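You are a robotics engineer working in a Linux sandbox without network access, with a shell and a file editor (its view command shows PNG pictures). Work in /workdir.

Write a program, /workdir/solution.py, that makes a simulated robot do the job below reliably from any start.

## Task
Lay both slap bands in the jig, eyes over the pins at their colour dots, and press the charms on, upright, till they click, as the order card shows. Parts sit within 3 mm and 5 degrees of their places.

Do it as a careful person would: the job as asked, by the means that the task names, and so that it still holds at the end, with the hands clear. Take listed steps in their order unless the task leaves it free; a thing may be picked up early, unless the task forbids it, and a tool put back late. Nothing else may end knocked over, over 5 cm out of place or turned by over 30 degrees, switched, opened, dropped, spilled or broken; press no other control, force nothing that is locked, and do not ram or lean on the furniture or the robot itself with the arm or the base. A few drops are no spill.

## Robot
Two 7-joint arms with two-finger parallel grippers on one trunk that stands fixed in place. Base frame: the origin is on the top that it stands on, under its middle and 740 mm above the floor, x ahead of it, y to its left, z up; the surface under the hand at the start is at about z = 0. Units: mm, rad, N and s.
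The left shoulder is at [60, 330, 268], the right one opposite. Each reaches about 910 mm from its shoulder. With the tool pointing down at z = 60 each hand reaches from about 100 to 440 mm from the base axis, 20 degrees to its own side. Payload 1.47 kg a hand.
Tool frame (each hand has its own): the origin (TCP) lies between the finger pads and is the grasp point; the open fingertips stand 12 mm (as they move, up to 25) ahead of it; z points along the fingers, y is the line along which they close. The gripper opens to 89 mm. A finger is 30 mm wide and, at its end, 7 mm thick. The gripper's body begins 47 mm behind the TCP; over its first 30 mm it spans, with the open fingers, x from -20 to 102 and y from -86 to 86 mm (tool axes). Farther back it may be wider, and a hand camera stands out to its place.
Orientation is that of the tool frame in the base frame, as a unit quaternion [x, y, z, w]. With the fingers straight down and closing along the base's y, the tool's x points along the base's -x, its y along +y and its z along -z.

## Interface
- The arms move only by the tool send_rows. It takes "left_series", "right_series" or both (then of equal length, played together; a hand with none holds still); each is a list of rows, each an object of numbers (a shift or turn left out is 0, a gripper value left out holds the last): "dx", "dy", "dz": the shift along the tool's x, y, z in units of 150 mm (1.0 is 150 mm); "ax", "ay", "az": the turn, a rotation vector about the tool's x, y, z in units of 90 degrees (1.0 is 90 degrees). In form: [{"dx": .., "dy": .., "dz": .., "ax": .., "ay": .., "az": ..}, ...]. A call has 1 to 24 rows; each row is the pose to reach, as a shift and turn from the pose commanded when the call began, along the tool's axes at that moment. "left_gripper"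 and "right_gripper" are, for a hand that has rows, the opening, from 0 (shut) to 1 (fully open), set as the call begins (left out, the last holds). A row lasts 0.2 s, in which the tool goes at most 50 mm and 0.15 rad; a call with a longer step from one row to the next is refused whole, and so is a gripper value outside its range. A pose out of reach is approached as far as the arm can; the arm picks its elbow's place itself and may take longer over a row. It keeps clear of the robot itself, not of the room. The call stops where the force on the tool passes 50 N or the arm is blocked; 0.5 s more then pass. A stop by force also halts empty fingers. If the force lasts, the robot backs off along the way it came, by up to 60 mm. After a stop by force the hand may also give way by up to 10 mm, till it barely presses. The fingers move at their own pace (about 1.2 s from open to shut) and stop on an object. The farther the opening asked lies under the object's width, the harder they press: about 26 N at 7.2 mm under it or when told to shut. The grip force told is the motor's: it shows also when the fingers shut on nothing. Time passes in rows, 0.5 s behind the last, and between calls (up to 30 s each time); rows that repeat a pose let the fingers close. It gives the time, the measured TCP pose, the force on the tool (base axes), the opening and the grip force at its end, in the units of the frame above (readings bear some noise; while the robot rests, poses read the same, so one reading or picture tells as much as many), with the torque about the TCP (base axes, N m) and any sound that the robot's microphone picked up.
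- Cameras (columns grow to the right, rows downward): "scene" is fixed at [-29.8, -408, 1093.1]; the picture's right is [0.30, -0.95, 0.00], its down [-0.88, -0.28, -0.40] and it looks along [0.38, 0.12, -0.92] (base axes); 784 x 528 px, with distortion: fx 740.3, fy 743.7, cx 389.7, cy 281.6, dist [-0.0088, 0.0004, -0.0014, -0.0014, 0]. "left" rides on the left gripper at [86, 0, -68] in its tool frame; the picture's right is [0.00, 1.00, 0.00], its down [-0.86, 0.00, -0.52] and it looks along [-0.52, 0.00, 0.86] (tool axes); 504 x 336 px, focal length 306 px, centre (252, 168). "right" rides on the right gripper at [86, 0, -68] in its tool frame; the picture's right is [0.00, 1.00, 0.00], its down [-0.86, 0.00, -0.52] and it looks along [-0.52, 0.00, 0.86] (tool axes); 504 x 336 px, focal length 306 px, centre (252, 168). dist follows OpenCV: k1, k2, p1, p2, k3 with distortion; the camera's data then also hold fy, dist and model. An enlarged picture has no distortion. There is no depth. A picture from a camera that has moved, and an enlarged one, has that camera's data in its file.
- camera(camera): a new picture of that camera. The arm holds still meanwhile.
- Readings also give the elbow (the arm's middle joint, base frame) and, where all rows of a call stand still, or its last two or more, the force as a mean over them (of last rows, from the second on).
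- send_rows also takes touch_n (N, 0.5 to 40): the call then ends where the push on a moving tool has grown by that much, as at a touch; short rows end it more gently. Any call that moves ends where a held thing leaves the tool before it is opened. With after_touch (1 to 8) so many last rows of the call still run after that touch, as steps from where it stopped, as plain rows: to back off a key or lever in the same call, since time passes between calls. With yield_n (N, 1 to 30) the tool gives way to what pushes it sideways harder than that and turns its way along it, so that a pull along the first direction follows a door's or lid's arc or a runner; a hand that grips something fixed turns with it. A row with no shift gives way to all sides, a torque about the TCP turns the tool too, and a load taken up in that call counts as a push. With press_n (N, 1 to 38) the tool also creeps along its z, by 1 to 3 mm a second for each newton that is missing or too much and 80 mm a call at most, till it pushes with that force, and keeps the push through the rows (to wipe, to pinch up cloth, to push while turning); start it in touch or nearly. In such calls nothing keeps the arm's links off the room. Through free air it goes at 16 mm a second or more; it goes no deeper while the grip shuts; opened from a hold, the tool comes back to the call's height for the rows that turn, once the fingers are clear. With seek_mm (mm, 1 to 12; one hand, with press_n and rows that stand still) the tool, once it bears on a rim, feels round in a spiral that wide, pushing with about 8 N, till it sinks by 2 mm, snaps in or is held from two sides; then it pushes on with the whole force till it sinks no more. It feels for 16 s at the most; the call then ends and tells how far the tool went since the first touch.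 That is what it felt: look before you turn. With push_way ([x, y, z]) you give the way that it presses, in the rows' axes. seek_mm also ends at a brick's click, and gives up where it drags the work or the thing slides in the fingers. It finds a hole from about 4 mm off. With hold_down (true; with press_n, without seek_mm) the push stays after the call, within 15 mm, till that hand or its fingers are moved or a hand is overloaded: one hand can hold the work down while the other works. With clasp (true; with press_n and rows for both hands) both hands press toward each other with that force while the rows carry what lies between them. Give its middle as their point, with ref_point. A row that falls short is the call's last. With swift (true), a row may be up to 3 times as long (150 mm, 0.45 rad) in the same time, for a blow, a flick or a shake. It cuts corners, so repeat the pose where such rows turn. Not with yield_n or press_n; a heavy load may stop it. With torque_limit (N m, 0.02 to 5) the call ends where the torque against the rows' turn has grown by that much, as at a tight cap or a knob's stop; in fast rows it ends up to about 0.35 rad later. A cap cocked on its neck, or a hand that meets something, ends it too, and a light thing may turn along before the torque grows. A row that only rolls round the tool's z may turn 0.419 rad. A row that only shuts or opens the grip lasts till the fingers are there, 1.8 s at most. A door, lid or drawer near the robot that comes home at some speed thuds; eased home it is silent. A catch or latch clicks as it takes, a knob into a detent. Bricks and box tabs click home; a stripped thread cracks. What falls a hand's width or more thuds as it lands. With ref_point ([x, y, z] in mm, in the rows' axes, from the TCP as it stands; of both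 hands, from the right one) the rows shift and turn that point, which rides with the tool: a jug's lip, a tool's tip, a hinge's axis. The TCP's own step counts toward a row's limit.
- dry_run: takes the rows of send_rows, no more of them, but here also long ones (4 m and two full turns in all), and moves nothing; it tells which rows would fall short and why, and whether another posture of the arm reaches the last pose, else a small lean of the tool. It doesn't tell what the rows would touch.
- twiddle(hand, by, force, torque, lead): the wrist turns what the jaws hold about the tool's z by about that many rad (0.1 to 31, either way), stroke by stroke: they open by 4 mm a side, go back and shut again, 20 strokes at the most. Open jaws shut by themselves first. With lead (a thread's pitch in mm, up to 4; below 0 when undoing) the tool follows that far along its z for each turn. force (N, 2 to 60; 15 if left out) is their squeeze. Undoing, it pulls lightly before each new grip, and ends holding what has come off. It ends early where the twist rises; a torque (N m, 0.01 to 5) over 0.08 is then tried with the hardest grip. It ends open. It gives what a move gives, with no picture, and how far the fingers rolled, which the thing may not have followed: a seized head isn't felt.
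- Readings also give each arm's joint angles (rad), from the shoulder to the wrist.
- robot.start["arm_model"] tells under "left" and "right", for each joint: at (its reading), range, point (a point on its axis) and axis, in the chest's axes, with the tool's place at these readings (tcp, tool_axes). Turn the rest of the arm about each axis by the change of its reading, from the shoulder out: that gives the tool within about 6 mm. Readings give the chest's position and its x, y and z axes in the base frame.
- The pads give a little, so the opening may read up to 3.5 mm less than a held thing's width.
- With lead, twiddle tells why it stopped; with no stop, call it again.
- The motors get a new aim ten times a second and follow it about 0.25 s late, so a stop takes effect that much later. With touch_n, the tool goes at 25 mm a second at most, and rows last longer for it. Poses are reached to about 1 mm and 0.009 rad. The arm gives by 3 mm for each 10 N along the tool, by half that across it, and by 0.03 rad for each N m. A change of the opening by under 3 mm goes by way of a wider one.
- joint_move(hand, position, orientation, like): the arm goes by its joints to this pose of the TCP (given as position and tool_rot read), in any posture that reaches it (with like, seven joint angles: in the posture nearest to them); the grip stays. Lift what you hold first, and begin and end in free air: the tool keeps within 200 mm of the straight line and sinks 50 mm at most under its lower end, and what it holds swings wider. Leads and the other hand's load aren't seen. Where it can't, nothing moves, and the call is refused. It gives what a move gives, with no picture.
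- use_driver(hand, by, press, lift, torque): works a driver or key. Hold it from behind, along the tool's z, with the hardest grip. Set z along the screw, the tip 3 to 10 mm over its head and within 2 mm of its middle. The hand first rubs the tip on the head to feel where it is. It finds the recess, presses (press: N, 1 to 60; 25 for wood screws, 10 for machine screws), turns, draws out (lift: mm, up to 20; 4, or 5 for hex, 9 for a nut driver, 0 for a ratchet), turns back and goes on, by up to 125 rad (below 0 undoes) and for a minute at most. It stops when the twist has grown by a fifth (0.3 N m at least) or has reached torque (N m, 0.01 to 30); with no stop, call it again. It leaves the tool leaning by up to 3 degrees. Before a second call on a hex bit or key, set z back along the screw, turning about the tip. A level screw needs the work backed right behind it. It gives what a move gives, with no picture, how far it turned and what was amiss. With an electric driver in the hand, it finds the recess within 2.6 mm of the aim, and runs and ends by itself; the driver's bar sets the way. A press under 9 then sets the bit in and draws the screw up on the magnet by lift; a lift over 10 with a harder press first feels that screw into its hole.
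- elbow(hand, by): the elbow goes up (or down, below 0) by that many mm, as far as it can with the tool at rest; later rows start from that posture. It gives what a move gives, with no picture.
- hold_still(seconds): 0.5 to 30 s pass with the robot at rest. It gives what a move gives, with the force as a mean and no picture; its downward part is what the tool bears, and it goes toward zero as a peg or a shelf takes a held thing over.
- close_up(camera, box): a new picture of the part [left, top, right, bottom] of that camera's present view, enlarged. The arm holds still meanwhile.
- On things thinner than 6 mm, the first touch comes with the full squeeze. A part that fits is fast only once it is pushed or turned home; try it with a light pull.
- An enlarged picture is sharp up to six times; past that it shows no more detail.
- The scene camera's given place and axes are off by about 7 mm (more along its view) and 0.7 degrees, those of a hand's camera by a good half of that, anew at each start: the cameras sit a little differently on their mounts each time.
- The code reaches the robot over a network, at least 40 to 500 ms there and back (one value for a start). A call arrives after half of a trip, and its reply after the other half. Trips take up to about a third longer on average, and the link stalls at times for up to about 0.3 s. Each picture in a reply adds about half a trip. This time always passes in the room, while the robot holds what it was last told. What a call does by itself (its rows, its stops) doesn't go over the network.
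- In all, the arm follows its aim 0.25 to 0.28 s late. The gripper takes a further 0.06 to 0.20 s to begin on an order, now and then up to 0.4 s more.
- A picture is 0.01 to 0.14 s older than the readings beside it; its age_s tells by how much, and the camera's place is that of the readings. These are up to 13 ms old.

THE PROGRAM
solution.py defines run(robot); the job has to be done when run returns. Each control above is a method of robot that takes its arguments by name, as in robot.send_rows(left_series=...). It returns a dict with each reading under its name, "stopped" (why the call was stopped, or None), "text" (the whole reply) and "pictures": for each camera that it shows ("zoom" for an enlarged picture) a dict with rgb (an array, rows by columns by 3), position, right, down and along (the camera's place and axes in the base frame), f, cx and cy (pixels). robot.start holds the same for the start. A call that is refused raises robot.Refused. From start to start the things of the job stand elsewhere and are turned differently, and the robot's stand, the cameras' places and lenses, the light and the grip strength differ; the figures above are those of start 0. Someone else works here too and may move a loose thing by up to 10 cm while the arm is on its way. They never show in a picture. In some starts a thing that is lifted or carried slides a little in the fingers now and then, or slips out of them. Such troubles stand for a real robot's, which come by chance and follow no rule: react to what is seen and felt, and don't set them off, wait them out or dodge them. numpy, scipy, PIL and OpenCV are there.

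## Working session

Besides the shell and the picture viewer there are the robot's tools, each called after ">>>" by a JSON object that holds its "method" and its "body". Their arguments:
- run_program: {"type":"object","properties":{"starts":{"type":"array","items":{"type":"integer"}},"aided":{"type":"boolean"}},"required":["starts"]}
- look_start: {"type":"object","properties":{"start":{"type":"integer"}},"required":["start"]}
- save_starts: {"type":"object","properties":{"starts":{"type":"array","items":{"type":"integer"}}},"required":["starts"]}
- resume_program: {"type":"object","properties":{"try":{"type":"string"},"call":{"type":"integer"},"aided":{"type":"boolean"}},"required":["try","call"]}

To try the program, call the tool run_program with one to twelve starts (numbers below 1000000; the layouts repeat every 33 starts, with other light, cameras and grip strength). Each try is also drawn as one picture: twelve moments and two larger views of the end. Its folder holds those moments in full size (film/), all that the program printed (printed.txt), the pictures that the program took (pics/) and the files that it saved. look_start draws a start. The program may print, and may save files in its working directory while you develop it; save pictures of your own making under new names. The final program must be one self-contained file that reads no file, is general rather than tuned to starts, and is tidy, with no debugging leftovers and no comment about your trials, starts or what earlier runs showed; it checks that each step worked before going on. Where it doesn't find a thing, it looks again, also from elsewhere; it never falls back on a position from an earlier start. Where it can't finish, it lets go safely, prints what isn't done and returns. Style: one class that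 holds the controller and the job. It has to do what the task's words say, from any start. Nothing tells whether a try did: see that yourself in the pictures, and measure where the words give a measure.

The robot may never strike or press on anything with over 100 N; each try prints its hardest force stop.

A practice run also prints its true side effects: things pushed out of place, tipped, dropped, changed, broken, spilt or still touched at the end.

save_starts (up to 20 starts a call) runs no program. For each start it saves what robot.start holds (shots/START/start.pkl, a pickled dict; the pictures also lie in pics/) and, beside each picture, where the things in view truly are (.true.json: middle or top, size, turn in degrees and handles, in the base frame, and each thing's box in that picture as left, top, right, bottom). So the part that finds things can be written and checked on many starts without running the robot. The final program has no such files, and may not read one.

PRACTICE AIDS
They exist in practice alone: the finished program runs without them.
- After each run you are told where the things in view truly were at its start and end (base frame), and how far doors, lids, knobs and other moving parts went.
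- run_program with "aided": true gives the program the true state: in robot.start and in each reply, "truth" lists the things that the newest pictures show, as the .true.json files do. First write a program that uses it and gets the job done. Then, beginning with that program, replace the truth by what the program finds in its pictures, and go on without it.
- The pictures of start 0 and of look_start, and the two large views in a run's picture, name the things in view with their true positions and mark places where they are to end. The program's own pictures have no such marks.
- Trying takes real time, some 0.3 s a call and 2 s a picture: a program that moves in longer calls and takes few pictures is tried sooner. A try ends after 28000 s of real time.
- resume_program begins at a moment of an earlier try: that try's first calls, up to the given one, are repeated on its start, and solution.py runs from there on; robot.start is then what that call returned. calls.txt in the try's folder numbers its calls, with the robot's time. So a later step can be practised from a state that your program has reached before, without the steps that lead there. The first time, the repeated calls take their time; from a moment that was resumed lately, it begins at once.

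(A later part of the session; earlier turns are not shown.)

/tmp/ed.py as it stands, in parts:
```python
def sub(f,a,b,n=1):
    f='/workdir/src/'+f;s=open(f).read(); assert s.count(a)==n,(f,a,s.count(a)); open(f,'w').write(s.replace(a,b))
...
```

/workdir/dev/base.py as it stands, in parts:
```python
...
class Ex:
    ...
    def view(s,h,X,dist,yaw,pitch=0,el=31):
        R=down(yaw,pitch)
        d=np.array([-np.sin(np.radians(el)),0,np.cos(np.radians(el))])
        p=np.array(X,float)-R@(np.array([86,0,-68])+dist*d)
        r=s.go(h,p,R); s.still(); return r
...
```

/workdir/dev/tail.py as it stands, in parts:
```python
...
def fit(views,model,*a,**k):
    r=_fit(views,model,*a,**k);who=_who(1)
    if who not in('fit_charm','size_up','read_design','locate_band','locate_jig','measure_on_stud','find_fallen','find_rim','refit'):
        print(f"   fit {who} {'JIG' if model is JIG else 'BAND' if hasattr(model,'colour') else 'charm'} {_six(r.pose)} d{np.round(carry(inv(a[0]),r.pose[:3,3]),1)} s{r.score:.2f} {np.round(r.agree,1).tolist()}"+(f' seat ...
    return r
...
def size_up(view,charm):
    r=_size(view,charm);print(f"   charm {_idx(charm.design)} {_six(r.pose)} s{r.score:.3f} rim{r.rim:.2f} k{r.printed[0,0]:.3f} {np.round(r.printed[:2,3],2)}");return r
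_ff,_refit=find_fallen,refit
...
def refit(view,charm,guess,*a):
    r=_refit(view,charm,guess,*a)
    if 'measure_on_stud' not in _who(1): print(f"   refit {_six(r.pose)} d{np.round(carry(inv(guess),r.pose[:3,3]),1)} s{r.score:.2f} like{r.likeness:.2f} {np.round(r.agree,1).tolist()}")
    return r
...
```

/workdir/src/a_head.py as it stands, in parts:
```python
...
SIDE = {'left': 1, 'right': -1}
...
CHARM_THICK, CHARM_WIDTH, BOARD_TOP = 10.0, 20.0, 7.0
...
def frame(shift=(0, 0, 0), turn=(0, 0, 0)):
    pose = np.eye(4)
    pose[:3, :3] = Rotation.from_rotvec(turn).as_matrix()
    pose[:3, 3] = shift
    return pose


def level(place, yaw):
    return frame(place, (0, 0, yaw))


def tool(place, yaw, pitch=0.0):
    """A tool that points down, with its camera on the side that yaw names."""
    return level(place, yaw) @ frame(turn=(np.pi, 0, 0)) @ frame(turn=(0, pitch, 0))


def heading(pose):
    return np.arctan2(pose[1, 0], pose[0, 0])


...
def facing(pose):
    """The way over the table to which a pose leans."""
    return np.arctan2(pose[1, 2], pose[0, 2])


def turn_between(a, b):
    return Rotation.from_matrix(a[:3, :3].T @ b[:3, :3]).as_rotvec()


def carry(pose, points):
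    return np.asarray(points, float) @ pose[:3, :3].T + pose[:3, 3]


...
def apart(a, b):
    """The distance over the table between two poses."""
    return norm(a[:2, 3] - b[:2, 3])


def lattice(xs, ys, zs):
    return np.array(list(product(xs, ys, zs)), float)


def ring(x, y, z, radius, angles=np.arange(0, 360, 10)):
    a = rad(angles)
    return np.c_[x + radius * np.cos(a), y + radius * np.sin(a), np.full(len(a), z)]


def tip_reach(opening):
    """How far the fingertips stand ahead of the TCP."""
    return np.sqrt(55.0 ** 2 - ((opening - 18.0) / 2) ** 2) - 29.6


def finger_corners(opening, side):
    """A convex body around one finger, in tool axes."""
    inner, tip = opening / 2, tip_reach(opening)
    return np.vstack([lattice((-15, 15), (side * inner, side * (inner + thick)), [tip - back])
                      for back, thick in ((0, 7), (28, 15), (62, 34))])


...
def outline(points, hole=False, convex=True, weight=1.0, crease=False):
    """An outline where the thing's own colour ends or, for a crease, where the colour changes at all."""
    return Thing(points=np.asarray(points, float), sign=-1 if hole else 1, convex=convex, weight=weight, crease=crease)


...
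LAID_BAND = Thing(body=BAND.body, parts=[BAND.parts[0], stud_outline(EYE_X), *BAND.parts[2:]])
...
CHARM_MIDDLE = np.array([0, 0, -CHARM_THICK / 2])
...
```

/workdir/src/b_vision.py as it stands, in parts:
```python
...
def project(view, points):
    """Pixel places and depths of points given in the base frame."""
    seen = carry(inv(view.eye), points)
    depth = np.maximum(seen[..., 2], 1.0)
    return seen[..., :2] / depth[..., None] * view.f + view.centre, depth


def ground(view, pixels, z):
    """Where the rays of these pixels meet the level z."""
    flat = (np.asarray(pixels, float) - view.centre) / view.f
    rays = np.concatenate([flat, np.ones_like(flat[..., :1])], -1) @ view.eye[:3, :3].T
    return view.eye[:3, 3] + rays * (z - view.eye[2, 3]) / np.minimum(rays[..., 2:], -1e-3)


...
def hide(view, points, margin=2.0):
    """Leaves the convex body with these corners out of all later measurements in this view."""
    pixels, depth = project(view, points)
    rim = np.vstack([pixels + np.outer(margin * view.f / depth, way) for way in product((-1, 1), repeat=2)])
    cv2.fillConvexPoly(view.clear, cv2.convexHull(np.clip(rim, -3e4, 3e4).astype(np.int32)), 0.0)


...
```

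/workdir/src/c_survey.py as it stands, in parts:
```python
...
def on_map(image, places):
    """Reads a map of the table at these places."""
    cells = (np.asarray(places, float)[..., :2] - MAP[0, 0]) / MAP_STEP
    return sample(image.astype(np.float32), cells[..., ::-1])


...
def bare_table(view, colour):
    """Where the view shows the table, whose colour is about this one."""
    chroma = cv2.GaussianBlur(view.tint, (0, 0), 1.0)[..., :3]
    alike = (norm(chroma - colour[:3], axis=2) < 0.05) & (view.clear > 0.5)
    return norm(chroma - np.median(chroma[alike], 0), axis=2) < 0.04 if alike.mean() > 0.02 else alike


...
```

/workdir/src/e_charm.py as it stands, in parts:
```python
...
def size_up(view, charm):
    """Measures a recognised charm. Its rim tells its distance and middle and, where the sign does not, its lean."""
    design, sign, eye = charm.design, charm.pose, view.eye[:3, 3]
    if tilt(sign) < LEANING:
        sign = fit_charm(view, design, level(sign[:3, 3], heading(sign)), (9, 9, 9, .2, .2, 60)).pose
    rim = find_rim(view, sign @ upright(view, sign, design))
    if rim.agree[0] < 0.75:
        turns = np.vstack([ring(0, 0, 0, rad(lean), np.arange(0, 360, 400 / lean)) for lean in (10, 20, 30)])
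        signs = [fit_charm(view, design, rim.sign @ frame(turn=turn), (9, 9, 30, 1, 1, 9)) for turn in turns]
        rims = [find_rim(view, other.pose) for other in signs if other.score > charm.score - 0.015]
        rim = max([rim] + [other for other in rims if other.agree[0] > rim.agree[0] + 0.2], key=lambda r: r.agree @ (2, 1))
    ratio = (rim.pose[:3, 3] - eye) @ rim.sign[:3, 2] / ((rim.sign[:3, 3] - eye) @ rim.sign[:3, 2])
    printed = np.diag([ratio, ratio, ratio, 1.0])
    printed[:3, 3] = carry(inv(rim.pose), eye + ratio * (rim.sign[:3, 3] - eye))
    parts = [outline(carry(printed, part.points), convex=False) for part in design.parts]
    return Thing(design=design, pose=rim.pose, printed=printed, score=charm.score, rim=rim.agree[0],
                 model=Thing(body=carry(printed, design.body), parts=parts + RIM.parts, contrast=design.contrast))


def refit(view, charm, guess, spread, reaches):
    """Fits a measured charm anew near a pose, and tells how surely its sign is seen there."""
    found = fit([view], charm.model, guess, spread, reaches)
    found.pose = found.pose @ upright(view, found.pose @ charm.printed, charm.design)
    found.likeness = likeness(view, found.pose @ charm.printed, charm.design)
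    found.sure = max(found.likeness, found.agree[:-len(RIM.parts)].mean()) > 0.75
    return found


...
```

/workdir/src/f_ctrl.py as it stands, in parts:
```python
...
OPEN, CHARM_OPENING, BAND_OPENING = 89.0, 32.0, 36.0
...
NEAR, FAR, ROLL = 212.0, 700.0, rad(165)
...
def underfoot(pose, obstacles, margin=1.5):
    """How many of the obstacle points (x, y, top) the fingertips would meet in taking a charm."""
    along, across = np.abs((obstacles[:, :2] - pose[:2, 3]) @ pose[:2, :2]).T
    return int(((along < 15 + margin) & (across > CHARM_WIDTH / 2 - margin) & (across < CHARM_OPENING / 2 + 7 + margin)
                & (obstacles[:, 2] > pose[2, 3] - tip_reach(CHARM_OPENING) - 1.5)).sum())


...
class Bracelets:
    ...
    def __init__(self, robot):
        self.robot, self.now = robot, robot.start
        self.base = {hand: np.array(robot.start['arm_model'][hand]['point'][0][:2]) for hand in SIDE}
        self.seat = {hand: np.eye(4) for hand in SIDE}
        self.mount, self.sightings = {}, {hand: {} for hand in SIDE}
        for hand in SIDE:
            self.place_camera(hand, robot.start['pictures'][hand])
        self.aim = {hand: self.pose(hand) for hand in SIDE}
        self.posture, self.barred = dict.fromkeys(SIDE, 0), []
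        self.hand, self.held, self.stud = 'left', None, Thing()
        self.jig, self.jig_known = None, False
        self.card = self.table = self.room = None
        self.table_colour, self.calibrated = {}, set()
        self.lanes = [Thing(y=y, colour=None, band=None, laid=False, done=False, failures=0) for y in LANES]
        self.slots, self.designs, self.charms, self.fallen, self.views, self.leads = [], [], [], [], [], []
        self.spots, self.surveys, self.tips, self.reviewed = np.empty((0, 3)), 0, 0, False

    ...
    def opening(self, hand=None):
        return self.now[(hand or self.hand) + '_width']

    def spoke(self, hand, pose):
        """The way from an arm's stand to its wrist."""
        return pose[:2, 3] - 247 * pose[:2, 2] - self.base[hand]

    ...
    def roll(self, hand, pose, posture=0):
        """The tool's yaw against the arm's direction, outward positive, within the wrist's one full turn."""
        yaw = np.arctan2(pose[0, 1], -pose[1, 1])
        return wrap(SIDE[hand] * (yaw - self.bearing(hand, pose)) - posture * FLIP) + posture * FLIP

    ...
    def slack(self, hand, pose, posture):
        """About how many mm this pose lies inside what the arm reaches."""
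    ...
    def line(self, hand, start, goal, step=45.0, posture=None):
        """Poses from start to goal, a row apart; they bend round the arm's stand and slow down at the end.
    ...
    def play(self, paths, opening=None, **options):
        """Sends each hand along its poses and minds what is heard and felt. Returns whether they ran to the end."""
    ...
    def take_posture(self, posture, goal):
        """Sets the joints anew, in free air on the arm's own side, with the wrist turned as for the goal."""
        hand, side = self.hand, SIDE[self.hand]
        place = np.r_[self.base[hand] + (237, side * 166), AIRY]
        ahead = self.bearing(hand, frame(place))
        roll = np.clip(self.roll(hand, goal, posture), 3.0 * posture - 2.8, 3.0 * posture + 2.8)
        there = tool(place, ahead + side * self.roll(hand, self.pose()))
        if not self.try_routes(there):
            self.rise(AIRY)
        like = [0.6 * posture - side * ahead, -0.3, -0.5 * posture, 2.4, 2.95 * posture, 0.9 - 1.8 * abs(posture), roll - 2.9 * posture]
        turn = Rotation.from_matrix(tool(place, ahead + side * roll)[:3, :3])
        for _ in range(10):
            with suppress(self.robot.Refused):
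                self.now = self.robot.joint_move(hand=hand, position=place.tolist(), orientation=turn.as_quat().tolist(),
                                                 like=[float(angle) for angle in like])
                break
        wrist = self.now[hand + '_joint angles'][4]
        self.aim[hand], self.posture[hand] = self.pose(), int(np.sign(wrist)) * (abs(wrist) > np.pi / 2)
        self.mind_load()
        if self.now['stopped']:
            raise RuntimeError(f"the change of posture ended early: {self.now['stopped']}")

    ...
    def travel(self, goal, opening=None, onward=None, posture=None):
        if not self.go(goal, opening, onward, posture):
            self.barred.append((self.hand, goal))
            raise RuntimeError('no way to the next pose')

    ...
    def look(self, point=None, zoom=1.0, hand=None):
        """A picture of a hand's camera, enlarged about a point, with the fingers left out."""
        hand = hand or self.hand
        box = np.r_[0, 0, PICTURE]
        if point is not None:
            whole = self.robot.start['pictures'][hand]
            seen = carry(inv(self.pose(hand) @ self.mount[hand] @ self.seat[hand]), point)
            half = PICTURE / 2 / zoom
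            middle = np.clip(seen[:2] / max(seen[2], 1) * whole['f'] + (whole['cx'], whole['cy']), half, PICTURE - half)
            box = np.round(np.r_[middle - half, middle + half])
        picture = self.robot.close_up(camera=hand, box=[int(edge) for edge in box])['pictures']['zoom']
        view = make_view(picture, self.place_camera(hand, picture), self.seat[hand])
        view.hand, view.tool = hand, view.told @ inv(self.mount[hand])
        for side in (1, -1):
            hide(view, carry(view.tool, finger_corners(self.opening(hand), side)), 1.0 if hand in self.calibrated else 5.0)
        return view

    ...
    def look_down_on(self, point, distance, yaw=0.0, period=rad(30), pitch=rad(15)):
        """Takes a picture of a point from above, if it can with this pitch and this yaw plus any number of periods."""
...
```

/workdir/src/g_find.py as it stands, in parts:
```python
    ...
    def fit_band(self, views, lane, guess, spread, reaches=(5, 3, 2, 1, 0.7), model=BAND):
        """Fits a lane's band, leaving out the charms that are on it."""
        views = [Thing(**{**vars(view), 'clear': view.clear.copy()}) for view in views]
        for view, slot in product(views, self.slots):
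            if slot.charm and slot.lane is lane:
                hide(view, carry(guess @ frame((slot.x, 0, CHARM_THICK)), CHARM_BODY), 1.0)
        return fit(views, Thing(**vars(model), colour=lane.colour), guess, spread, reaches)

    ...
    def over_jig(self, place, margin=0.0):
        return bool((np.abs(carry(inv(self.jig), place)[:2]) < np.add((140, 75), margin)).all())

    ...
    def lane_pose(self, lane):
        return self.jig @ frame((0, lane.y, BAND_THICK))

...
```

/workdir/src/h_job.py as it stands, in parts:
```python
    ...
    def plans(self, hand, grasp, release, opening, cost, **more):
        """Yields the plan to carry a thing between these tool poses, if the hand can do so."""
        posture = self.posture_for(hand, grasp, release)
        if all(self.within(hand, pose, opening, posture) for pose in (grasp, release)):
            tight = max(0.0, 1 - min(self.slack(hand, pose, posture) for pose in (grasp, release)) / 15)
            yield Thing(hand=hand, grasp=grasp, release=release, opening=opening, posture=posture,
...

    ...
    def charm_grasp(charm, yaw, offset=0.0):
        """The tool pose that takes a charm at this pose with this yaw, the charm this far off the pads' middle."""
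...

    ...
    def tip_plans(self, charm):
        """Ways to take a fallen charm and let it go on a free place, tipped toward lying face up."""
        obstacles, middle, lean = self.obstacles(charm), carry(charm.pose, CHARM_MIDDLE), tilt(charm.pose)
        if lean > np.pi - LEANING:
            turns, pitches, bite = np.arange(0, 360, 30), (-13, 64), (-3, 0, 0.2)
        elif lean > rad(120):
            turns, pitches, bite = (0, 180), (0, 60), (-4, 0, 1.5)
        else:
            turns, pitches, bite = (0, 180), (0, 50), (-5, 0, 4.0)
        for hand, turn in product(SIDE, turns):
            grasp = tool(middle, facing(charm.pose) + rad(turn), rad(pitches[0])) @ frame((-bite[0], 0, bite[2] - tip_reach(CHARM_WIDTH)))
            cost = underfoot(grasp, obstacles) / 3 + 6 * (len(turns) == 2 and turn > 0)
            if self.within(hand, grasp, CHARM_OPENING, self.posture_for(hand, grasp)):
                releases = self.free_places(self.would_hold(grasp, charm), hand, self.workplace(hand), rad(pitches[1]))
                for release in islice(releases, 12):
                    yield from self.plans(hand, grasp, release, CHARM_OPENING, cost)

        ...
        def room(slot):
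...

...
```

```bash
cd /workdir; cp -r src src_v7; grep -n -E '^.{121,}$' src/*.py | wc -l; grep -n -E '^.{121,}$' src/*.py | cut -c1-200; cat /tmp/ed.py
```

```text
40
src/a_head.py:137:            parts=[outline(np.vstack([ring(0, 0, z, r, np.arange(0, 360, 5)) for z, r in ((0, 9), (-1, 10), (-9.4, 10))]),
src/b_vision.py:149:            return Thing(pose=guess, seat=np.eye(4), agree=0 * weights, seen=0 * weights, matched=np.empty((0, 3)), score=0.0)
src/c_survey.py:110:    """The pose of the band of this colour, where the view shows both its ends and its studs or its bare back, or None."""
src/c_survey.py:114:        fits = [fit([view], model, guess @ frame(turn=(roll, 0, 0)), (6, 6, 8, play, 4, 3), (6, 4, 2.5, 1.5, 1)) for guess in guesses]
src/d_card.py:76:    fine = cv2.resize(differs.astype(np.float32), None, fx=4, fy=4, interpolation=cv2.INTER_CUBIC) > 0.5 * norm(ink - paint)
src/e_charm.py:120:    pixels, onward = (project(view, middles[:, None] + (points + step * ways) @ sign[:3, :3].T)[0] for step in (0, 0.15))
src/e_charm.py:139:        rim = max([rim] + [other for other in rims if other.agree[0] > rim.agree[0] + 0.2], key=lambda r: r.agree @ (2, 1))
src/e_charm.py:158:    """Above 0 where the views show a sign on this face of a charm, below 0 where they show the plain underside and its hole."""
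src/e_charm.py:185:            guess = level(place - (0, 0, 4 * (several and spread > 2 and not lean)), rad(yaw)) @ frame(turn=(0, rad(lean), 0))
src/e_charm.py:186:            fits.append(fit(views, model, guess @ frame(-CHARM_MIDDLE), [spread] * 3 + [12, 12, .001], reaches, several))
src/f_ctrl.py:99:        if any(((norm(points[:, :2] - place, axis=1) < radius) & (points[:, 2] < 330)).any() for place, radius in stands):
src/f_ctrl.py:151:                legs = [self.line(self.hand, a, b, posture=self.posture[self.hand]) if np.abs(a - b).max() > 1e-6 else []
src/f_ctrl.py:181:            call = {hand + '_series': self.rows(poses[first], poses[first + 1:first + 21]) for hand, poses in paths.items()}
src/f_ctrl.py:193:        return not self.now['stopped'] and all(norm(self.pose(hand)[:3, 3] - poses[-1][:3, 3]) < 12 for hand, poses in paths.items())
src/f_ctrl.py:237:        like = [0.6 * posture - side * ahead, -0.3, -0.5 * posture, 2.4, 2.95 * posture, 0.9 - 1.8 * abs(posture), roll - 2.9 * posture]
src/f_ctrl.py:241:                self.now = self.robot.joint_move(hand=hand, position=place.tolist(), orientation=turn.as_quat().tolist(),
src/f_ctrl.py:321:            hide(view, carry(view.tool, finger_corners(self.opening(hand), side)), 1.0 if hand in self.calibrated else 5.0)
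src/g_find.py:17:            goals = {hand: self.camera_at(hand, (x, side * y, 440), -side * np.pi / 2, rad(24)) for hand, side in SIDE.items()}
src/g_find.py:19:                if self.play({hand: self.line(hand, self.aim[hand], goal, posture=0) for hand, goal in goals.items()}, OPEN):
src/g_find.py:37:            self.table = cv2.fillConvexPoly(np.zeros(ours.shape, np.uint8), cv2.convexHull(cv2.findNonZero(ours.astype(np.uint8))), 1)
src/g_find.py:113:                slots.append(Thing(lane=lane, x=x, design=(known or [design])[0], charm=None, clicked=False, done=False, failures=0))
src/g_find.py:161:        return self.fit_band([view], lane, self.lane_pose(lane), (2, 2, .2, .1, .1, 1), (4, 2.5, 1.5, 1, 0.7), LAID_BAND)
src/g_find.py:193:                if all(norm(charm.pose[:2, 3] - place[:2]) > 12 for place in taken + [c.pose[:3, 3] for c in self.charms]):
src/g_find.py:201:                    self.fallen.append(Thing(pose=frame(ground(zoom, project(zoom, middle)[0], height) - middle) @ pose))
src/g_find.py:209:        covered = ndimage.binary_opening(~bare_table(view, self.table_colour[view.hand]) & (others.clear > 0.5), iterations=2)
src/h_job.py:14:            rolls = [self.roll(plan.hand, pose, plan.posture) for pose in (self.pose(plan.hand), plan.grasp, plan.release)]
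src/h_job.py:59:                    if (on_map(self.room, carry(pose, load)).min() > 10 and on_map(self.room, body[body[:, 2] < 45]).min() > 0
src/h_job.py:179:        self.travel(next((pose for pose in stations if self.slack(self.hand, pose, self.posture[self.hand]) > 5), above))
src/h_job.py:182:        fits = [self.fit_band([view], lane, guess @ frame((slid, 0, 0)), (3, 1.5, 1, .4, 2, 2)) for slid in (0, -6, 6, -12, 12)]
src/h_job.py:203:            views.append(self.look_down_on(self.lane_pose(lane)[:3, 3], 220, heading(self.jig) + side * np.pi / 2, 2 * np.pi, 0.0))
src/h_job.py:277:                      for cost in [underfoot(pose, obstacles) + abs(offset) / 10 + leaning * (abs(np.sin(turn)) + 0.3 * abs(turn))]
src/h_job.py:316:            there = plan.hand == self.hand and plan.posture == self.posture[self.hand] and apart(self.pose(), plan.grasp) < 30
src/h_job.py:350:            grasp = tool(middle, facing(charm.pose) + rad(turn), rad(pitches[0])) @ frame((-bite[0], 0, bite[2] - tip_reach(CHARM_WIDTH)))
src/h_job.py:403:            found = max((refit(view, charm, frame(view.tool[:3, :3] @ slid) @ guess, (3, 3, 3, 8, 8, 8), (2.5, 1.5, 1, 0.6, 0.4))
src/h_job.py:436:        found = max((refit(view, charm, level(seat[:3, 3], heading(charm.pose) + turn), (2, 2, .3, .5, .5, 8), (2.5, 1.5, 1, 0.6, 0.4))
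src/h_job.py:437:                     for turn in rad([0, 12, -12, 24, -24, 36, -36])), key=lambda result: result.likeness + result.score)
src/h_job.py:445:        start, end = (self.charm_grasp(charm.pose, heading(hold.grasp) + side * by / 2, hold.offset) for side in (-1, 1))
src/h_job.py:453:        touching = tool(charm.pose[:3, 3] + (0, 0, tip_reach(0)), heading(hold.grasp)) @ frame((-0.4 * hold.offset, 0, 0))
src/h_job.py:489:            return (not self.over_jig(charm.pose[:3, 3]), min(room(slot) for slot in slots if slot.design is charm.design),
src/h_job.py:566:        missing += [f'charm {index % 7 + 1} of band {index // 7 + 1}' for index, slot in enumerate(self.slots) if not slot.done]
def sub(f,a,b,n=1):
    f='/workdir/src/'+f;s=open(f).read(); assert s.count(a)==n,(f,a,s.count(a)); open(f,'w').write(s.replace(a,b))
def between(f,a,b,new):
    f='/workdir/src/'+f;s=open(f).read(); assert s.count(a)==1,(f,a,s.count(a));i=s.index(a);j=s.index(b,i+1) if b else len(s);open(f,'w').write(s[:i]+new+s[j:])
```

```bash
cd /tmp; cat > e12.py <<'EOF'
from ed import *
A,B,C,D,E,F,G,H='a_head.py b_vision.py c_survey.py d_card.py e_charm.py f_ctrl.py g_find.py h_job.py'.split()
sub(A,"""            parts=[outline(np.vstack([ring(0, 0, z, r, np.arange(0, 360, 5)) for z, r in ((0, 9), (-1, 10), (-9.4, 10))]),
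                           crease=True),
""","""            parts=[outline(np.vstack([ring(0, 0, z, r, np.arange(0, 360, 5))
                                      for z, r in ((0, 9), (-1, 10), (-9.4, 10))]), crease=True),
""")
sub(B,"seen=0 * weights, matched=np.empty((0, 3)), score=0.0)","seen=0 * weights,\n                         matched=np.empty((0, 3)), score=0.0)")
sub(C,'"""The pose of the band of this colour, where the view shows both its ends and its studs or its bare back, or None."""',
 '"""The pose of the band of this colour, face up or face down, where the view shows both its ends; else None."""')
sub(C,"(6, 4, 2.5, 1.5, 1)) for guess in guesses]","(6, 4, 2.5, 1.5, 1))\n                for guess in guesses]")
sub(D,"""interpolation=cv2.INTER_CUBIC) > 0.5 * norm(ink - paint)
    parts = []
    for contour in cv2.findContours(fine.astype(np.uint8),""","""interpolation=cv2.INTER_CUBIC)
    sign, parts = (fine > 0.5 * norm(ink - paint)).astype(np.uint8), []
    for contour in cv2.findContours(sign,""")
sub(E,"@ sign[:3, :3].T)[0] for step in (0, 0.15))","@ sign[:3, :3].T)[0]\n                      for step in (0, 0.15))")
sub(E,"""        rim = max([rim] + [other for other in rims if other.agree[0] > rim.agree[0] + 0.2], key=lambda r: r.agree @ (2, 1))
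""","""        better = [other for other in rims if other.agree[0] > rim.agree[0] + 0.2]
        rim = max([rim] + better, key=lambda result: result.agree @ (2, 1))
""")
sub(E," score=charm.score, rim=rim.agree[0],\n"," score=charm.score,\n")
sub(E,'"""Above 0 where the views show a sign on this face of a charm, below 0 where they show the plain underside and its hole."""',
 '"""Above 0 where the views show a sign on this face of a charm, below 0 where they show the hole underneath."""')
sub(E,"""            guess = level(place - (0, 0, 4 * (several and spread > 2 and not lean)), rad(yaw)) @ frame(turn=(0, rad(lean), 0))
            fits.append(fit(views, model, guess @ frame(-CHARM_MIDDLE), [spread] * 3 + [12, 12, .001], reaches, several))
""","""            drop = 4 * (several and spread > 2 and not lean)
            guess = level(place - (0, 0, drop), rad(yaw)) @ frame(turn=(0, rad(lean), 0)) @ frame(-CHARM_MIDDLE)
            fits.append(fit(views, model, guess, [spread] * 3 + [12, 12, .001], reaches, several))
""")
sub(F,"""        if any(((norm(points[:, :2] - place, axis=1) < radius) & (points[:, 2] < 330)).any() for place, radius in stands):
""","""        low = points[points[:, 2] < 330, :2]
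        if any((norm(low - place, axis=1) < radius).any() for place, radius in stands):
""")
sub(F,"""                legs = [self.line(self.hand, a, b, posture=self.posture[self.hand]) if np.abs(a - b).max() > 1e-6 else []
                        for a, b in zip(stops, stops[1:])]
""","""                legs = [self.line(self.hand, a, b, posture=self.posture[self.hand])
                        if np.abs(a - b).max() > 1e-6 else [] for a, b in zip(stops, stops[1:])]
""")
sub(F,"poses[first + 1:first + 21]) for hand, poses in paths.items()}","poses[first + 1:first + 21])\n                    for hand, poses in paths.items()}")
sub(F,"""        return not self.now['stopped'] and all(norm(self.pose(hand)[:3, 3] - poses[-1][:3, 3]) < 12 for hand, poses in paths.items())
""","""        misses = [norm(self.pose(hand)[:3, 3] - poses[-1][:3, 3]) for hand, poses in paths.items()]
        return not self.now['stopped'] and max(misses) < 12
""")
sub(F,"2.95 * posture, 0.9 - 1.8 * abs(posture), roll - 2.9 * posture]","2.95 * posture,\n                0.9 - 1.8 * abs(posture), roll - 2.9 * posture]")
sub(F,"""        turn = Rotation.from_matrix(tool(place, ahead + side * roll)[:3, :3])
""","""        turn = Rotation.from_matrix(tool(place, ahead + side * roll)[:3, :3]).as_quat()
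""")
sub(F,"orientation=turn.as_quat().tolist(),","orientation=turn.tolist(),")
sub(F,"""        for side in (1, -1):
            hide(view, carry(view.tool, finger_corners(self.opening(hand), side)), 1.0 if hand in self.calibrated else 5.0)
""","""        margin = 1.0 if hand in self.calibrated else 5.0
        for side in (1, -1):
            hide(view, carry(view.tool, finger_corners(self.opening(hand), side)), margin)
""")
sub(G,"""rad(24)) for hand, side in SIDE.items()}
            for _ in range(2):
                if self.play({hand: self.line(hand, self.aim[hand], goal, posture=0) for hand, goal in goals.items()}, OPEN):
""","""rad(24))
                     for hand, side in SIDE.items()}
            for _ in range(2):
                paths = {hand: self.line(hand, self.aim[hand], goal, posture=0) for hand, goal in goals.items()}
                if self.play(paths, OPEN):
""")
sub(G,"""            self.table = cv2.fillConvexPoly(np.zeros(ours.shape, np.uint8), cv2.convexHull(cv2.findNonZero(ours.astype(np.uint8))), 1)
""","""            hull = cv2.convexHull(cv2.findNonZero(ours.astype(np.uint8)))
            self.table = cv2.fillConvexPoly(np.zeros(ours.shape, np.uint8), hull, 1)
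""")
sub(G,"design=(known or [design])[0], charm=None, clicked=False, done=False, failures=0))","design=(known or [design])[0],\n                                   charm=None, clicked=False, done=False, failures=0))")
sub(G,"""        return self.fit_band([view], lane, self.lane_pose(lane), (2, 2, .2, .1, .1, 1), (4, 2.5, 1.5, 1, 0.7), LAID_BAND)
""","""        guess = self.lane_pose(lane)
        return self.fit_band([view], lane, guess, (2, 2, .2, .1, .1, 1), (4, 2.5, 1.5, 1, 0.7), LAID_BAND)
""")
sub(G,"""                if all(norm(charm.pose[:2, 3] - place[:2]) > 12 for place in taken + [c.pose[:3, 3] for c in self.charms]):
""","""                noted = taken + [other.pose[:3, 3] for other in self.charms]
                if all(norm(charm.pose[:2, 3] - place[:2]) > 12 for place in noted):
""")
sub(G,"""                    self.fallen.append(Thing(pose=frame(ground(zoom, project(zoom, middle)[0], height) - middle) @ pose))
""","""                    shift = ground(zoom, project(zoom, middle)[0], height) - middle
                    self.fallen.append(Thing(pose=frame(shift) @ pose))
""")
sub(G,"""        covered = ndimage.binary_opening(~bare_table(view, self.table_colour[view.hand]) & (others.clear > 0.5), iterations=2)
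""","""        bare = bare_table(view, self.table_colour[view.hand])
        covered = ndimage.binary_opening(~bare & (others.clear > 0.5), iterations=2)
""")
sub(H,"""            rolls = [self.roll(plan.hand, pose, plan.posture) for pose in (self.pose(plan.hand), plan.grasp, plan.release)]
""","""            poses = self.pose(plan.hand), plan.grasp, plan.release
            rolls = [self.roll(plan.hand, pose, plan.posture) for pose in poses]
""")
sub(H,"min() > 10 and on_map(self.room, body[body[:, 2] < 45]).min() > 0\n","min() > 10\n                            and on_map(self.room, body[body[:, 2] < 45]).min() > 0\n")
sub(H,"""        self.travel(next((pose for pose in stations if self.slack(self.hand, pose, self.posture[self.hand]) > 5), above))
""","""        posture = self.posture[self.hand]
        self.travel(next((pose for pose in stations if self.slack(self.hand, pose, posture) > 5), above))
""")
sub(H,"(3, 1.5, 1, .4, 2, 2)) for slid in (0, -6, 6, -12, 12)]","(3, 1.5, 1, .4, 2, 2))\n                for slid in (0, -6, 6, -12, 12)]")
sub(H,"""            views.append(self.look_down_on(self.lane_pose(lane)[:3, 3], 220, heading(self.jig) + side * np.pi / 2, 2 * np.pi, 0.0))
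""","""            across = heading(self.jig) + side * np.pi / 2
            views.append(self.look_down_on(self.lane_pose(lane)[:3, 3], 220, across, 2 * np.pi, 0.0))
""")
sub(H,"""        for hand in SIDE:
            grasps = [plan for turn, offset in product(turns, (0, 7, -7))
                      for pose in [self.charm_grasp(charm.pose, facing(charm.pose) + turn, offset)]
                      for cost in [underfoot(pose, obstacles) + abs(offset) / 10 + leaning * (abs(np.sin(turn)) + 0.3 * abs(turn))]
                      for plan in self.plans(hand, pose, pose, CHARM_OPENING, cost)]
""","""        for hand in SIDE:
            grasps = []
            for turn, offset in product(turns, (0, 7, -7)):
                pose = self.charm_grasp(charm.pose, facing(charm.pose) + turn, offset)
                cost = underfoot(pose, obstacles) + abs(offset) / 10 + leaning * (abs(np.sin(turn)) + 0.3 * abs(turn))
                grasps += self.plans(hand, pose, pose, CHARM_OPENING, cost)
""")
sub(H,"""            there = plan.hand == self.hand and plan.posture == self.posture[self.hand] and apart(self.pose(), plan.grasp) < 30
            if looks and there and norm(turn_between(self.pose(), plan.grasp)) < 0.6:
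""","""            there = apart(self.pose(), plan.grasp) < 30 and norm(turn_between(self.pose(), plan.grasp)) < 0.6
            if looks and there and plan.hand == self.hand and plan.posture == self.posture[self.hand]:
""")
sub(H,"""            grasp = tool(middle, facing(charm.pose) + rad(turn), rad(pitches[0])) @ frame((-bite[0], 0, bite[2] - tip_reach(CHARM_WIDTH)))
""","""            grasp = tool(middle, facing(charm.pose) + rad(turn), rad(pitches[0]))
            grasp = grasp @ frame((bite[0], 0, bite[1] - tip_reach(CHARM_WIDTH)))
""")
sub(H,"(-13, 64), (-3, 0, 0.2)","(-13, 64), (3, 0.2)");sub(H,"(0, 60), (-4, 0, 1.5)","(0, 60), (4, 1.5)");sub(H,"(0, 50), (-5, 0, 4.0)","(0, 50), (5, 4.0)")
sub(H,"""            found = max((refit(view, charm, frame(view.tool[:3, :3] @ slid) @ guess, (3, 3, 3, 8, 8, 8), (2.5, 1.5, 1, 0.6, 0.4))
                         for slid in lattice((-4, 0, 4), [0], (0, 3))), key=lambda result: result.score)
""","""            guesses = [frame(view.tool[:3, :3] @ slid) @ guess for slid in lattice((-4, 0, 4), [0], (0, 3))]
            found = max((refit(view, charm, pose, (3, 3, 3, 8, 8, 8)) for pose in guesses),
                        key=lambda result: result.score)
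""")
sub(H,"""        found = max((refit(view, charm, level(seat[:3, 3], heading(charm.pose) + turn), (2, 2, .3, .5, .5, 8), (2.5, 1.5, 1, 0.6, 0.4))
                     for turn in rad([0, 12, -12, 24, -24, 36, -36])), key=lambda result: result.likeness + result.score)
""","""        guesses = [level(seat[:3, 3], heading(charm.pose) + turn) for turn in rad([0, 12, -12, 24, -24, 36, -36])]
        found = max((refit(view, charm, pose, (2, 2, .3, .5, .5, 8)) for pose in guesses),
                    key=lambda result: result.likeness + result.score)
""")
sub(E,"def refit(view, charm, guess, spread, reaches):","def refit(view, charm, guess, spread, reaches=(2.5, 1.5, 1, 0.6, 0.4)):")
sub(H,"hold.offset) for side in (-1, 1))","hold.offset)\n                      for side in (-1, 1))")
sub(H,"""        touching = tool(charm.pose[:3, 3] + (0, 0, tip_reach(0)), heading(hold.grasp)) @ frame((-0.4 * hold.offset, 0, 0))
""","""        touching = tool(charm.pose[:3, 3], heading(hold.grasp)) @ frame((-0.4 * hold.offset, 0, -tip_reach(0)))
""")
sub(H,"""            return (not self.over_jig(charm.pose[:3, 3]), min(room(slot) for slot in slots if slot.design is charm.design),
                    norm(self.spoke(self.hand, charm.pose)) > FAR, apart(charm.pose, self.jig))
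""","""            return (not self.over_jig(charm.pose[:3, 3]),
                    min(room(slot) for slot in slots if slot.design is charm.design),
                    norm(self.spoke(self.hand, charm.pose)) > FAR,
                    apart(charm.pose, self.jig))
""")
sub(H,"""        missing += [f'charm {index % 7 + 1} of band {index // 7 + 1}' for index, slot in enumerate(self.slots) if not slot.done]
""","""        missing += [f'charm {index % 7 + 1} of band {index // 7 + 1}'
                    for index, slot in enumerate(self.slots) if not slot.done]
""")
EOF
python3 e12.py; cd /workdir; sed -i 's/ rim{r.rim:.2f}//' dev/tail.py; dev/build.sh; sed -i 's/>130/>120/' /tmp/undef.py; python3 /tmp/undef.py
```

```text
1992 solution.py
undefined set()
unused {None, '_', '__init__'}
self? set()
long []
```

>>> {"method": "run_program", "body": {"starts": [24,27,30,31,32,51,56]}}

```text
start 24: the program ran to its end; ended at 693 s after 571 calls; force stops 0; side effects: none; picture: runs/025_start24/film.png
truly, at the start (base frame, mm): band jig middle [323.0, -167.0, 14.0], turned -19.0 degrees; slap band middle [192.0, 132.0, 18.0], turned -52.0 degrees; slap band middle [198.0, -452.0, 18.0], turned -113.0 degrees; heart charm middle [501.0, -545.0, 5.0], turned -163.0 degrees; letter m charm middle [437.0, 200.0, 5.0], turned 70.0 degrees; letter a charm middle [477.0, -491.0, 5.0], turned -173.0 degrees; letter m charm middle [384.0, 212.0, 12.0], turned 170.0 degrees; letter a charm middle [290.0, -497.0, 9.0], turned -151.0 degrees; letter n charm middle [400.0, 10.0, 12.0], turned -115.0 degrees; heart charm middle [453.0, -448.0, 5.0], turned 50.0 degrees; star charm middle [321.0, 130.0, 12.0], turned -58.0 degrees; letter b charm middle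 [398.0, -650.0, 5.0], turned 172.0 degrees; letter r charm middle [467.0, 31.0, 5.0], turned 74.0 degrees; letter a charm middle [325.0, -450.0, 12.0], turned -68.0 degrees; letter v charm middle [327.0, 208.0, 12.0], turned -11.0 degrees; letter o charm middle [358.0, -413.0, 12.0], turned -89.0 degrees
truly, at the end (base frame, mm): band jig middle [323.0, -167.0, 14.0], turned -19.0 degrees; slap band middle [335.0, -133.0, 22.0], turned -19.0 degrees; slap band middle [311.0, -201.0, 22.0], turned -19.0 degrees; heart charm middle [422.0, -164.0, 28.0], turned -19.0 degrees; letter m charm middle [342.0, -136.0, 28.0], turned -19.0 degrees; letter a charm middle [316.0, -127.0, 28.0], turned -19.0 degrees; letter m charm middle [290.0, -118.0, 28.0], turned -19.0 degrees; letter a charm middle [369.0, -145.0, 28.0], turned -19.0 degrees; letter n charm middle [395.0, -155.0, 28.0], turned 161.0 degrees; heart charm middle [263.0, -108.0, 28.0], turned -19.0 degrees; star charm middle [397.0, -232.0, 28.0], turned -91.0 degrees; letter b charm middle [265.0, -185.0, 28.0], turned -19.0 degrees; letter r charm middle [292.0, -195.0, 28.0], turned -19.0 degrees; letter a charm middle [318.0, -204.0, 28.0], turned -20.0 degrees; letter v charm middle [345.0, -213.0, 28.0], turned -18.0 degrees; letter o charm middle [371.0, -222.0, 28.0], turned -17.0 degrees
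Setback: the thing is not in the fingers
Both bands are laid and all charms are on.
real 1011 sim 693.4

start 27: the program ran to its end; ended at 747 s after 614 calls; force stops 0; side effects: none; picture: runs/025_start27/film.png
truly, at the start (base frame, mm): band jig middle [292.0, -180.0, 14.0], turned 19.0 degrees; slap band middle [222.0, 177.0, 18.0], turned -90.0 degrees; slap band middle [195.0, -449.0, 18.0], turned -115.0 degrees; heart charm middle [539.0, -527.0, 5.0], turned 98.0 degrees; letter m charm middle [549.0, 170.0, 5.0], turned 71.0 degrees; letter a charm middle [376.0, -519.0, 12.0], turned -28.0 degrees; letter m charm middle [457.0, 203.0, 5.0], turned 114.0 degrees; letter a charm middle [301.0, -513.0, 12.0], turned -171.0 degrees; letter n charm middle [371.0, -27.0, 5.0], turned 88.0 degrees; heart charm middle [464.0, -325.0, 5.0], turned 30.0 degrees; star charm middle [353.0, 151.0, 12.0], turned 21.0 degrees; letter b charm middle [450.0, -512.0, 5.0], turned -148.0 degrees; letter r charm middle [463.0, 88.0, 5.0], turned -163.0 degrees; letter a charm middle [289.0, -454.0, 12.0], turned 154.0 degrees; letter v charm middle [299.0, 204.0, 12.0], turned -32.0 degrees; letter o charm middle [318.0, -417.0, 12.0], turned -43.0 degrees
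truly, at the end (base frame, mm): band jig middle [292.0, -180.0, 14.0], turned 19.0 degrees; slap band middle [280.0, -146.0, 22.0], turned 19.0 degrees; slap band middle [304.0, -214.0, 22.0], turned 19.0 degrees; heart charm middle [208.0, -171.0, 28.0], turned 19.0 degrees; letter m charm middle [287.0, -143.0, 28.0], turned 17.0 degrees; letter a charm middle [314.0, -134.0, 28.0], turned 20.0 degrees; letter m charm middle [234.0, -162.0, 28.0], turned 19.0 degrees; letter a charm middle [312.0, -212.0, 28.0], turned 19.0 degrees; letter n charm middle [340.0, -125.0, 28.0], turned 19.0 degrees; heart charm middle [367.0, -116.0, 28.0], turned 19.0 degrees; star charm middle [391.0, -184.0, 28.0], turned 19.0 degrees; letter b charm middle [259.0, -230.0, 28.0], turned 19.0 degrees; letter r charm middle [285.0, -221.0, 28.0], turned 20.0 degrees; letter a charm middle [261.0, -153.0, 28.0], turned 19.0 degrees; letter v charm middle [338.0, -203.0, 28.0], turned 19.0 degrees; letter o charm middle [365.0, -193.0, 28.0], turned 15.0 degrees

Both bands are laid and all charms are on.
real 1019 sim 746.7

start 30: the program ran to its end; ended at 791 s after 588 calls; force stops 0; side effects: none; picture: runs/025_start30/film.png
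truly, at the start (base frame, mm): band jig middle [260.0, -143.0, 14.0], turned 144.0 degrees; slap band middle [208.0, 186.0, 18.0], turned -81.0 degrees; slap band middle [182.0, -467.0, 18.0], turned -117.0 degrees; heart charm middle [501.0, -583.0, 5.0], turned -54.0 degrees; letter m charm middle [560.0, 206.0, 5.0], turned 147.0 degrees; letter a charm middle [571.0, -516.0, 5.0], turned -84.0 degrees; letter m charm middle [539.0, 164.0, 5.0], turned 170.0 degrees; letter a charm middle [328.0, -507.0, 12.0], turned -71.0 degrees; letter n charm middle [455.0, -76.0, 5.0], turned 56.0 degrees; heart charm middle [468.0, -346.0, 5.0], turned 23.0 degrees; star charm middle [314.0, 133.0, 12.0], turned 72.0 degrees; letter b charm middle [423.0, -636.0, 5.0], turned 143.0 degrees; letter r charm middle [442.0, 101.0, 5.0], turned 82.0 degrees; letter a charm middle [280.0, -490.0, 5.0], turned -101.0 degrees; letter v charm middle [326.0, 202.0, 12.0], turned -64.0 degrees; letter o charm middle [291.0, -419.0, 10.0], turned -136.0 degrees
truly, at the end (base frame, mm): band jig middle [260.0, -143.0, 14.0], turned 144.0 degrees; slap band middle [239.0, -171.0, 22.0], turned 144.0 degrees; slap band middle [282.0, -114.0, 22.0], turned 144.0 degrees; heart charm middle [164.0, -117.0, 28.0], turned 143.0 degrees; letter m charm middle [232.0, -166.0, 28.0], turned 144.0 degrees; letter a charm middle [275.0, -109.0, 28.0], turned 144.0 degrees; letter m charm middle [277.0, -199.0, 28.0], turned 144.0 degrees; letter a charm middle [210.0, -150.0, 28.0], turned 145.0 degrees; letter n charm middle [187.0, -133.0, 28.0], turned 144.0 degrees; heart charm middle [300.0, -216.0, 28.0], turned 143.0 degrees; star charm middle [208.0, -59.0, 28.0], turned 72.0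 degrees; letter b charm middle [321.0, -142.0, 28.0], turned 144.0 degrees; letter r charm middle [298.0, -125.0, 28.0], turned 145.0 degrees; letter a charm middle [255.0, -183.0, 28.0], turned 144.0 degrees; letter v charm middle [253.0, -92.0, 28.0], turned 145.0 degrees; letter o charm middle [230.0, -76.0, 28.0], turned 146.0 degrees

Both bands are laid and all charms are on.
real 1044 sim 790.4

start 31: the program ran to its end; ended at 826 s after 675 calls; force stops 0; side effects: none; picture: runs/025_start31/film.png
truly, at the start (base frame, mm): band jig middle [309.0, 239.0, 14.0], turned 21.0 degrees; slap band middle [134.0, 525.0, 18.0], turned -101.0 degrees; heart charm middle [387.0, -241.0, 5.0], turned -12.0 degrees; letter m charm middle [482.0, 708.0, 5.0], turned 108.0 degrees; letter a charm middle [542.0, -67.0, 5.0], turned -173.0 degrees; letter m charm middle [458.0, 615.0, 5.0], turned 171.0 degrees; letter a charm middle [362.0, -110.0, 12.0], turned 99.0 degrees; letter n charm middle [463.0, 415.0, 5.0], turned -163.0 degrees; heart charm middle [518.0, 32.0, 5.0], turned 161.0 degrees; star charm middle [290.0, 545.0, 9.0], turned -100.0 degrees; letter b charm middle [428.0, -238.0, 5.0], turned -158.0 degrees; letter r charm middle [380.0, 550.0, 12.0], turned -44.0 degrees; letter a charm middle [296.0, -81.0, 12.0], turned 2.0 degrees; letter v charm middle [317.0, 625.0, 12.0], turned -143.0 degrees; letter o charm middle [286.0, 12.0, 8.0], turned -56.0 degrees; star charm middle [308.0, 501.0, 12.0], turned 10.0 degrees
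truly, at the end (base frame, mm): band jig middle [309.0, 239.0, 14.0], turned 21.0 degrees; slap band middle [297.0, 274.0, 22.0], turned 21.0 degrees; slap band middle [322.0, 205.0, 22.0], turned 21.0 degrees; letter m charm middle [304.0, 276.0, 28.0], turned 20.0 degrees; letter a charm middle [278.0, 266.0, 28.0], turned 21.0 degrees; letter m charm middle [252.0, 256.0, 28.0], turned 21.0 degrees; letter a charm middle [330.0, 208.0, 28.0], turned 21.0 degrees; letter n charm middle [356.0, 296.0, 28.0], turned -159.0 degrees; heart charm middle [226.0, 246.0, 28.0], turned 21.0 degrees; star charm middle [408.0, 238.0, 28.0], turned 94.0 degrees; letter b charm middle [277.0, 188.0, 28.0], turned 21.0 degrees; letter r charm middle [303.0, 198.0, 28.0], turned 21.0 degrees; letter v charm middle [356.0, 218.0, 28.0], turned 21.0 degrees; letter o charm middle [382.0, 228.0, 28.0], turned -161.0 degrees; star charm middle [251.0, 178.0, 28.0], turned -51.0 degrees; band rest middle [134.0, 525.0, 8.0], turned -101.0 degrees

Both bands are laid and all charms are on.
real 1170 sim 826.0

start 32: the program ran to its end; ended at 990 s after 633 calls; force stops 0; side effects: none; picture: runs/025_start32/film.png
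truly, at the start (base frame, mm): band jig middle [263.0, -172.0, 14.0], turned -173.0 degrees; slap band middle [173.0, 112.0, 18.0], turned -57.0 degrees; slap band middle [180.0, -479.0, 18.0], turned -64.0 degrees; heart charm middle [428.0, -604.0, 5.0], turned -139.0 degrees; letter m charm middle [372.0, 237.0, 12.0], turned -67.0 degrees; letter a charm middle [454.0, -445.0, 5.0], turned -21.0 degrees; letter m charm middle [487.0, 123.0, 5.0], turned -171.0 degrees; letter a charm middle [333.0, -472.0, 12.0], turned -71.0 degrees; letter n charm middle [405.0, -22.0, 5.0], turned 16.0 degrees; heart charm middle [419.0, -363.0, 10.0], turned 18.0 degrees; star charm middle [318.0, 135.0, 12.0], turned -58.0 degrees; letter b charm middle [237.0, -659.0, 5.0], turned -62.0 degrees; letter r charm middle [373.0, 136.0, 12.0], turned -43.0 degrees; letter a charm middle [348.0, -424.0, 12.0], turned 85.0 degrees; letter v charm middle [355.0, 192.0, 12.0], turned 145.0 degrees; star charm middle [332.0, 27.0, 12.0], turned 141.0 degrees
truly, at the end (base frame, mm): band jig middle [264.0, -172.0, 14.0], turned -174.0 degrees; slap band middle [267.0, -208.0, 22.0], turned -174.0 degrees; slap band middle [259.0, -137.0, 22.0], turned -174.0 degrees; heart charm middle [343.0, -200.0, 28.0], turned -173.0 degrees; letter m charm middle [259.0, -209.0, 28.0], turned -174.0 degrees; letter a charm middle [287.0, -206.0, 28.0], turned -174.0 degrees; letter m charm middle [315.0, -203.0, 28.0], turned -174.0 degrees; letter a charm middle [251.0, -138.0, 28.0], turned -174.0 degrees; letter n charm middle [203.0, -215.0, 28.0], turned 7.0 degrees; heart charm middle [176.0, -218.0, 28.0], turned -174.0 degrees; star charm middle [168.0, -147.0, 28.0], turned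 -102.0 degrees; letter b charm middle [307.0, -132.0, 28.0], turned -174.0 degrees; letter r charm middle [279.0, -135.0, 28.0], turned -172.0 degrees; letter a charm middle [231.0, -212.0, 28.0], turned -174.0 degrees; letter v charm middle [223.0, -141.0, 28.0], turned -172.0 degrees; letter o charm middle [195.0, -144.0, 28.0], turned 5.0 degrees

Both bands are laid and all charms are on.
real 1294 sim 990.0

start 51: the program ran to its end; ended at 618 s after 601 calls; force stops 0; side effects: none; picture: runs/025_start51/film.png
truly, at the start (base frame, mm): band jig middle [328.0, -240.0, 14.0], turned 11.0 degrees; slap band middle [143.0, 51.0, 18.0], turned -98.0 degrees; slap band middle [106.0, -501.0, 18.0], turned -58.0 degrees; heart charm middle [415.0, -736.0, 5.0], turned -99.0 degrees; letter m charm middle [373.0, 218.0, 5.0], turned -38.0 degrees; letter a charm middle [518.0, -512.0, 5.0], turned -134.0 degrees; letter m charm middle [446.0, 161.0, 5.0], turned -39.0 degrees; letter a charm middle [319.0, -601.0, 12.0], turned -71.0 degrees; letter n charm middle [485.0, -73.0, 5.0], turned -141.0 degrees; heart charm middle [312.0, -385.0, 5.0], turned 178.0 degrees; star charm middle [319.0, 15.0, 12.0], turned 30.0 degrees; letter b charm middle [243.0, -705.0, 5.0], turned -56.0 degrees; letter r charm middle [476.0, 41.0, 5.0], turned -3.0 degrees; letter a charm middle [348.0, -506.0, 12.0], turned -124.0 degrees; letter v charm middle [298.0, 133.0, 12.0], turned 66.0 degrees; letter o charm middle [288.0, -478.0, 12.0], turned 178.0 degrees
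truly, at the end (base frame, mm): band jig middle [328.0, -240.0, 14.0], turned 11.0 degrees; slap band middle [322.0, -205.0, 22.0], turned 11.0 degrees; slap band middle [335.0, -275.0, 22.0], turned 11.0 degrees; heart charm middle [412.0, -187.0, 28.0], turned 11.0 degrees; letter m charm middle [275.0, -214.0, 28.0], turned 11.0 degrees; letter a charm middle [357.0, -198.0, 28.0], turned 12.0 degrees; letter m charm middle [330.0, -203.0, 28.0], turned 11.0 degrees; letter a charm middle [343.0, -273.0, 28.0], turned 11.0 degrees; letter n charm middle [385.0, -193.0, 28.0], turned -169.0 degrees; heart charm middle [247.0, -219.0, 28.0], turned 12.0 degrees; star charm middle [426.0, -258.0, 28.0], turned 11.0 degrees; letter b charm middle [288.0, -284.0, 28.0], turned 11.0 degrees; letter r charm middle [315.0, -278.0, 28.0], turned 11.0 degrees; letter a charm middle [302.0, -208.0, 28.0], turned 11.0 degrees; letter v charm middle [371.0, -268.0, 28.0], turned 12.0 degrees; letter o charm middle [398.0, -263.0, 28.0], turned -171.0 degrees

Both bands are laid and all charms are on.
real 950 sim 617.5

start 56: the program ran to its end; ended at 852 s after 643 calls; force stops 0; side effects: none; picture: runs/025_start56/film.png
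truly, at the start (base frame, mm): band jig middle [303.0, -250.0, 14.0], turned -90.0 degrees; slap band middle [102.0, 20.0, 18.0], turned -79.0 degrees; slap band middle [152.0, -519.0, 18.0], turned -122.0 degrees; heart charm middle [367.0, -662.0, 12.0], turned 144.0 degrees; letter m charm middle [522.0, 172.0, 5.0], turned 122.0 degrees; letter a charm middle [408.0, -587.0, 12.0], turned -94.0 degrees; letter m charm middle [378.0, 124.0, 12.0], turned 96.0 degrees; letter a charm middle [282.0, -605.0, 5.0], turned -126.0 degrees; letter n charm middle [438.0, -118.0, 5.0], turned 175.0 degrees; heart charm middle [443.0, -449.0, 5.0], turned -60.0 degrees; star charm middle [310.0, 60.0, 12.0], turned -58.0 degrees; letter b charm middle [240.0, -653.0, 5.0], turned -91.0 degrees; letter r charm middle [447.0, 90.0, 5.0], turned 129.0 degrees; letter a charm middle [341.0, -545.0, 12.0], turned -68.0 degrees; letter v charm middle [310.0, 112.0, 12.0], turned -64.0 degrees; letter o charm middle [314.0, -491.0, 12.0], turned 19.0 degrees
truly, at the end (base frame, mm): band jig middle [303.0, -250.0, 14.0], turned -90.0 degrees; slap band middle [340.0, -250.0, 22.0], turned -90.0 degrees; slap band middle [268.0, -250.0, 22.0], turned -90.0 degrees; heart charm middle [340.0, -342.0, 28.0], turned -90.0 degrees; letter m charm middle [340.0, -202.0, 28.0], turned -90.0 degrees; letter a charm middle [340.0, -230.0, 28.0], turned -89.0 degrees; letter m charm middle [340.0, -258.0, 28.0], turned -90.0 degrees; letter a charm middle [268.0, -258.0, 28.0], turned -89.0 degrees; letter n charm middle [340.0, -314.0, 28.0], turned 90.0 degrees; heart charm middle [340.0, -174.0, 28.0], turned -90.0 degrees; star charm middle [268.0, -174.0, 28.0], turned -90.0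 degrees; letter b charm middle [268.0, -202.0, 28.0], turned -90.0 degrees; letter r charm middle [268.0, -230.0, 28.0], turned -90.0 degrees; letter a charm middle [340.0, -286.0, 28.0], turned -90.0 degrees; letter v charm middle [268.0, -286.0, 28.0], turned -91.0 degrees; letter o charm middle [268.0, -314.0, 28.0], turned 88.0 degrees
Setback: the thing slipped out of the fingers
Setback: the fingers came down on something
Both bands are laid and all charms are on.
real 1103 sim 851.4
```

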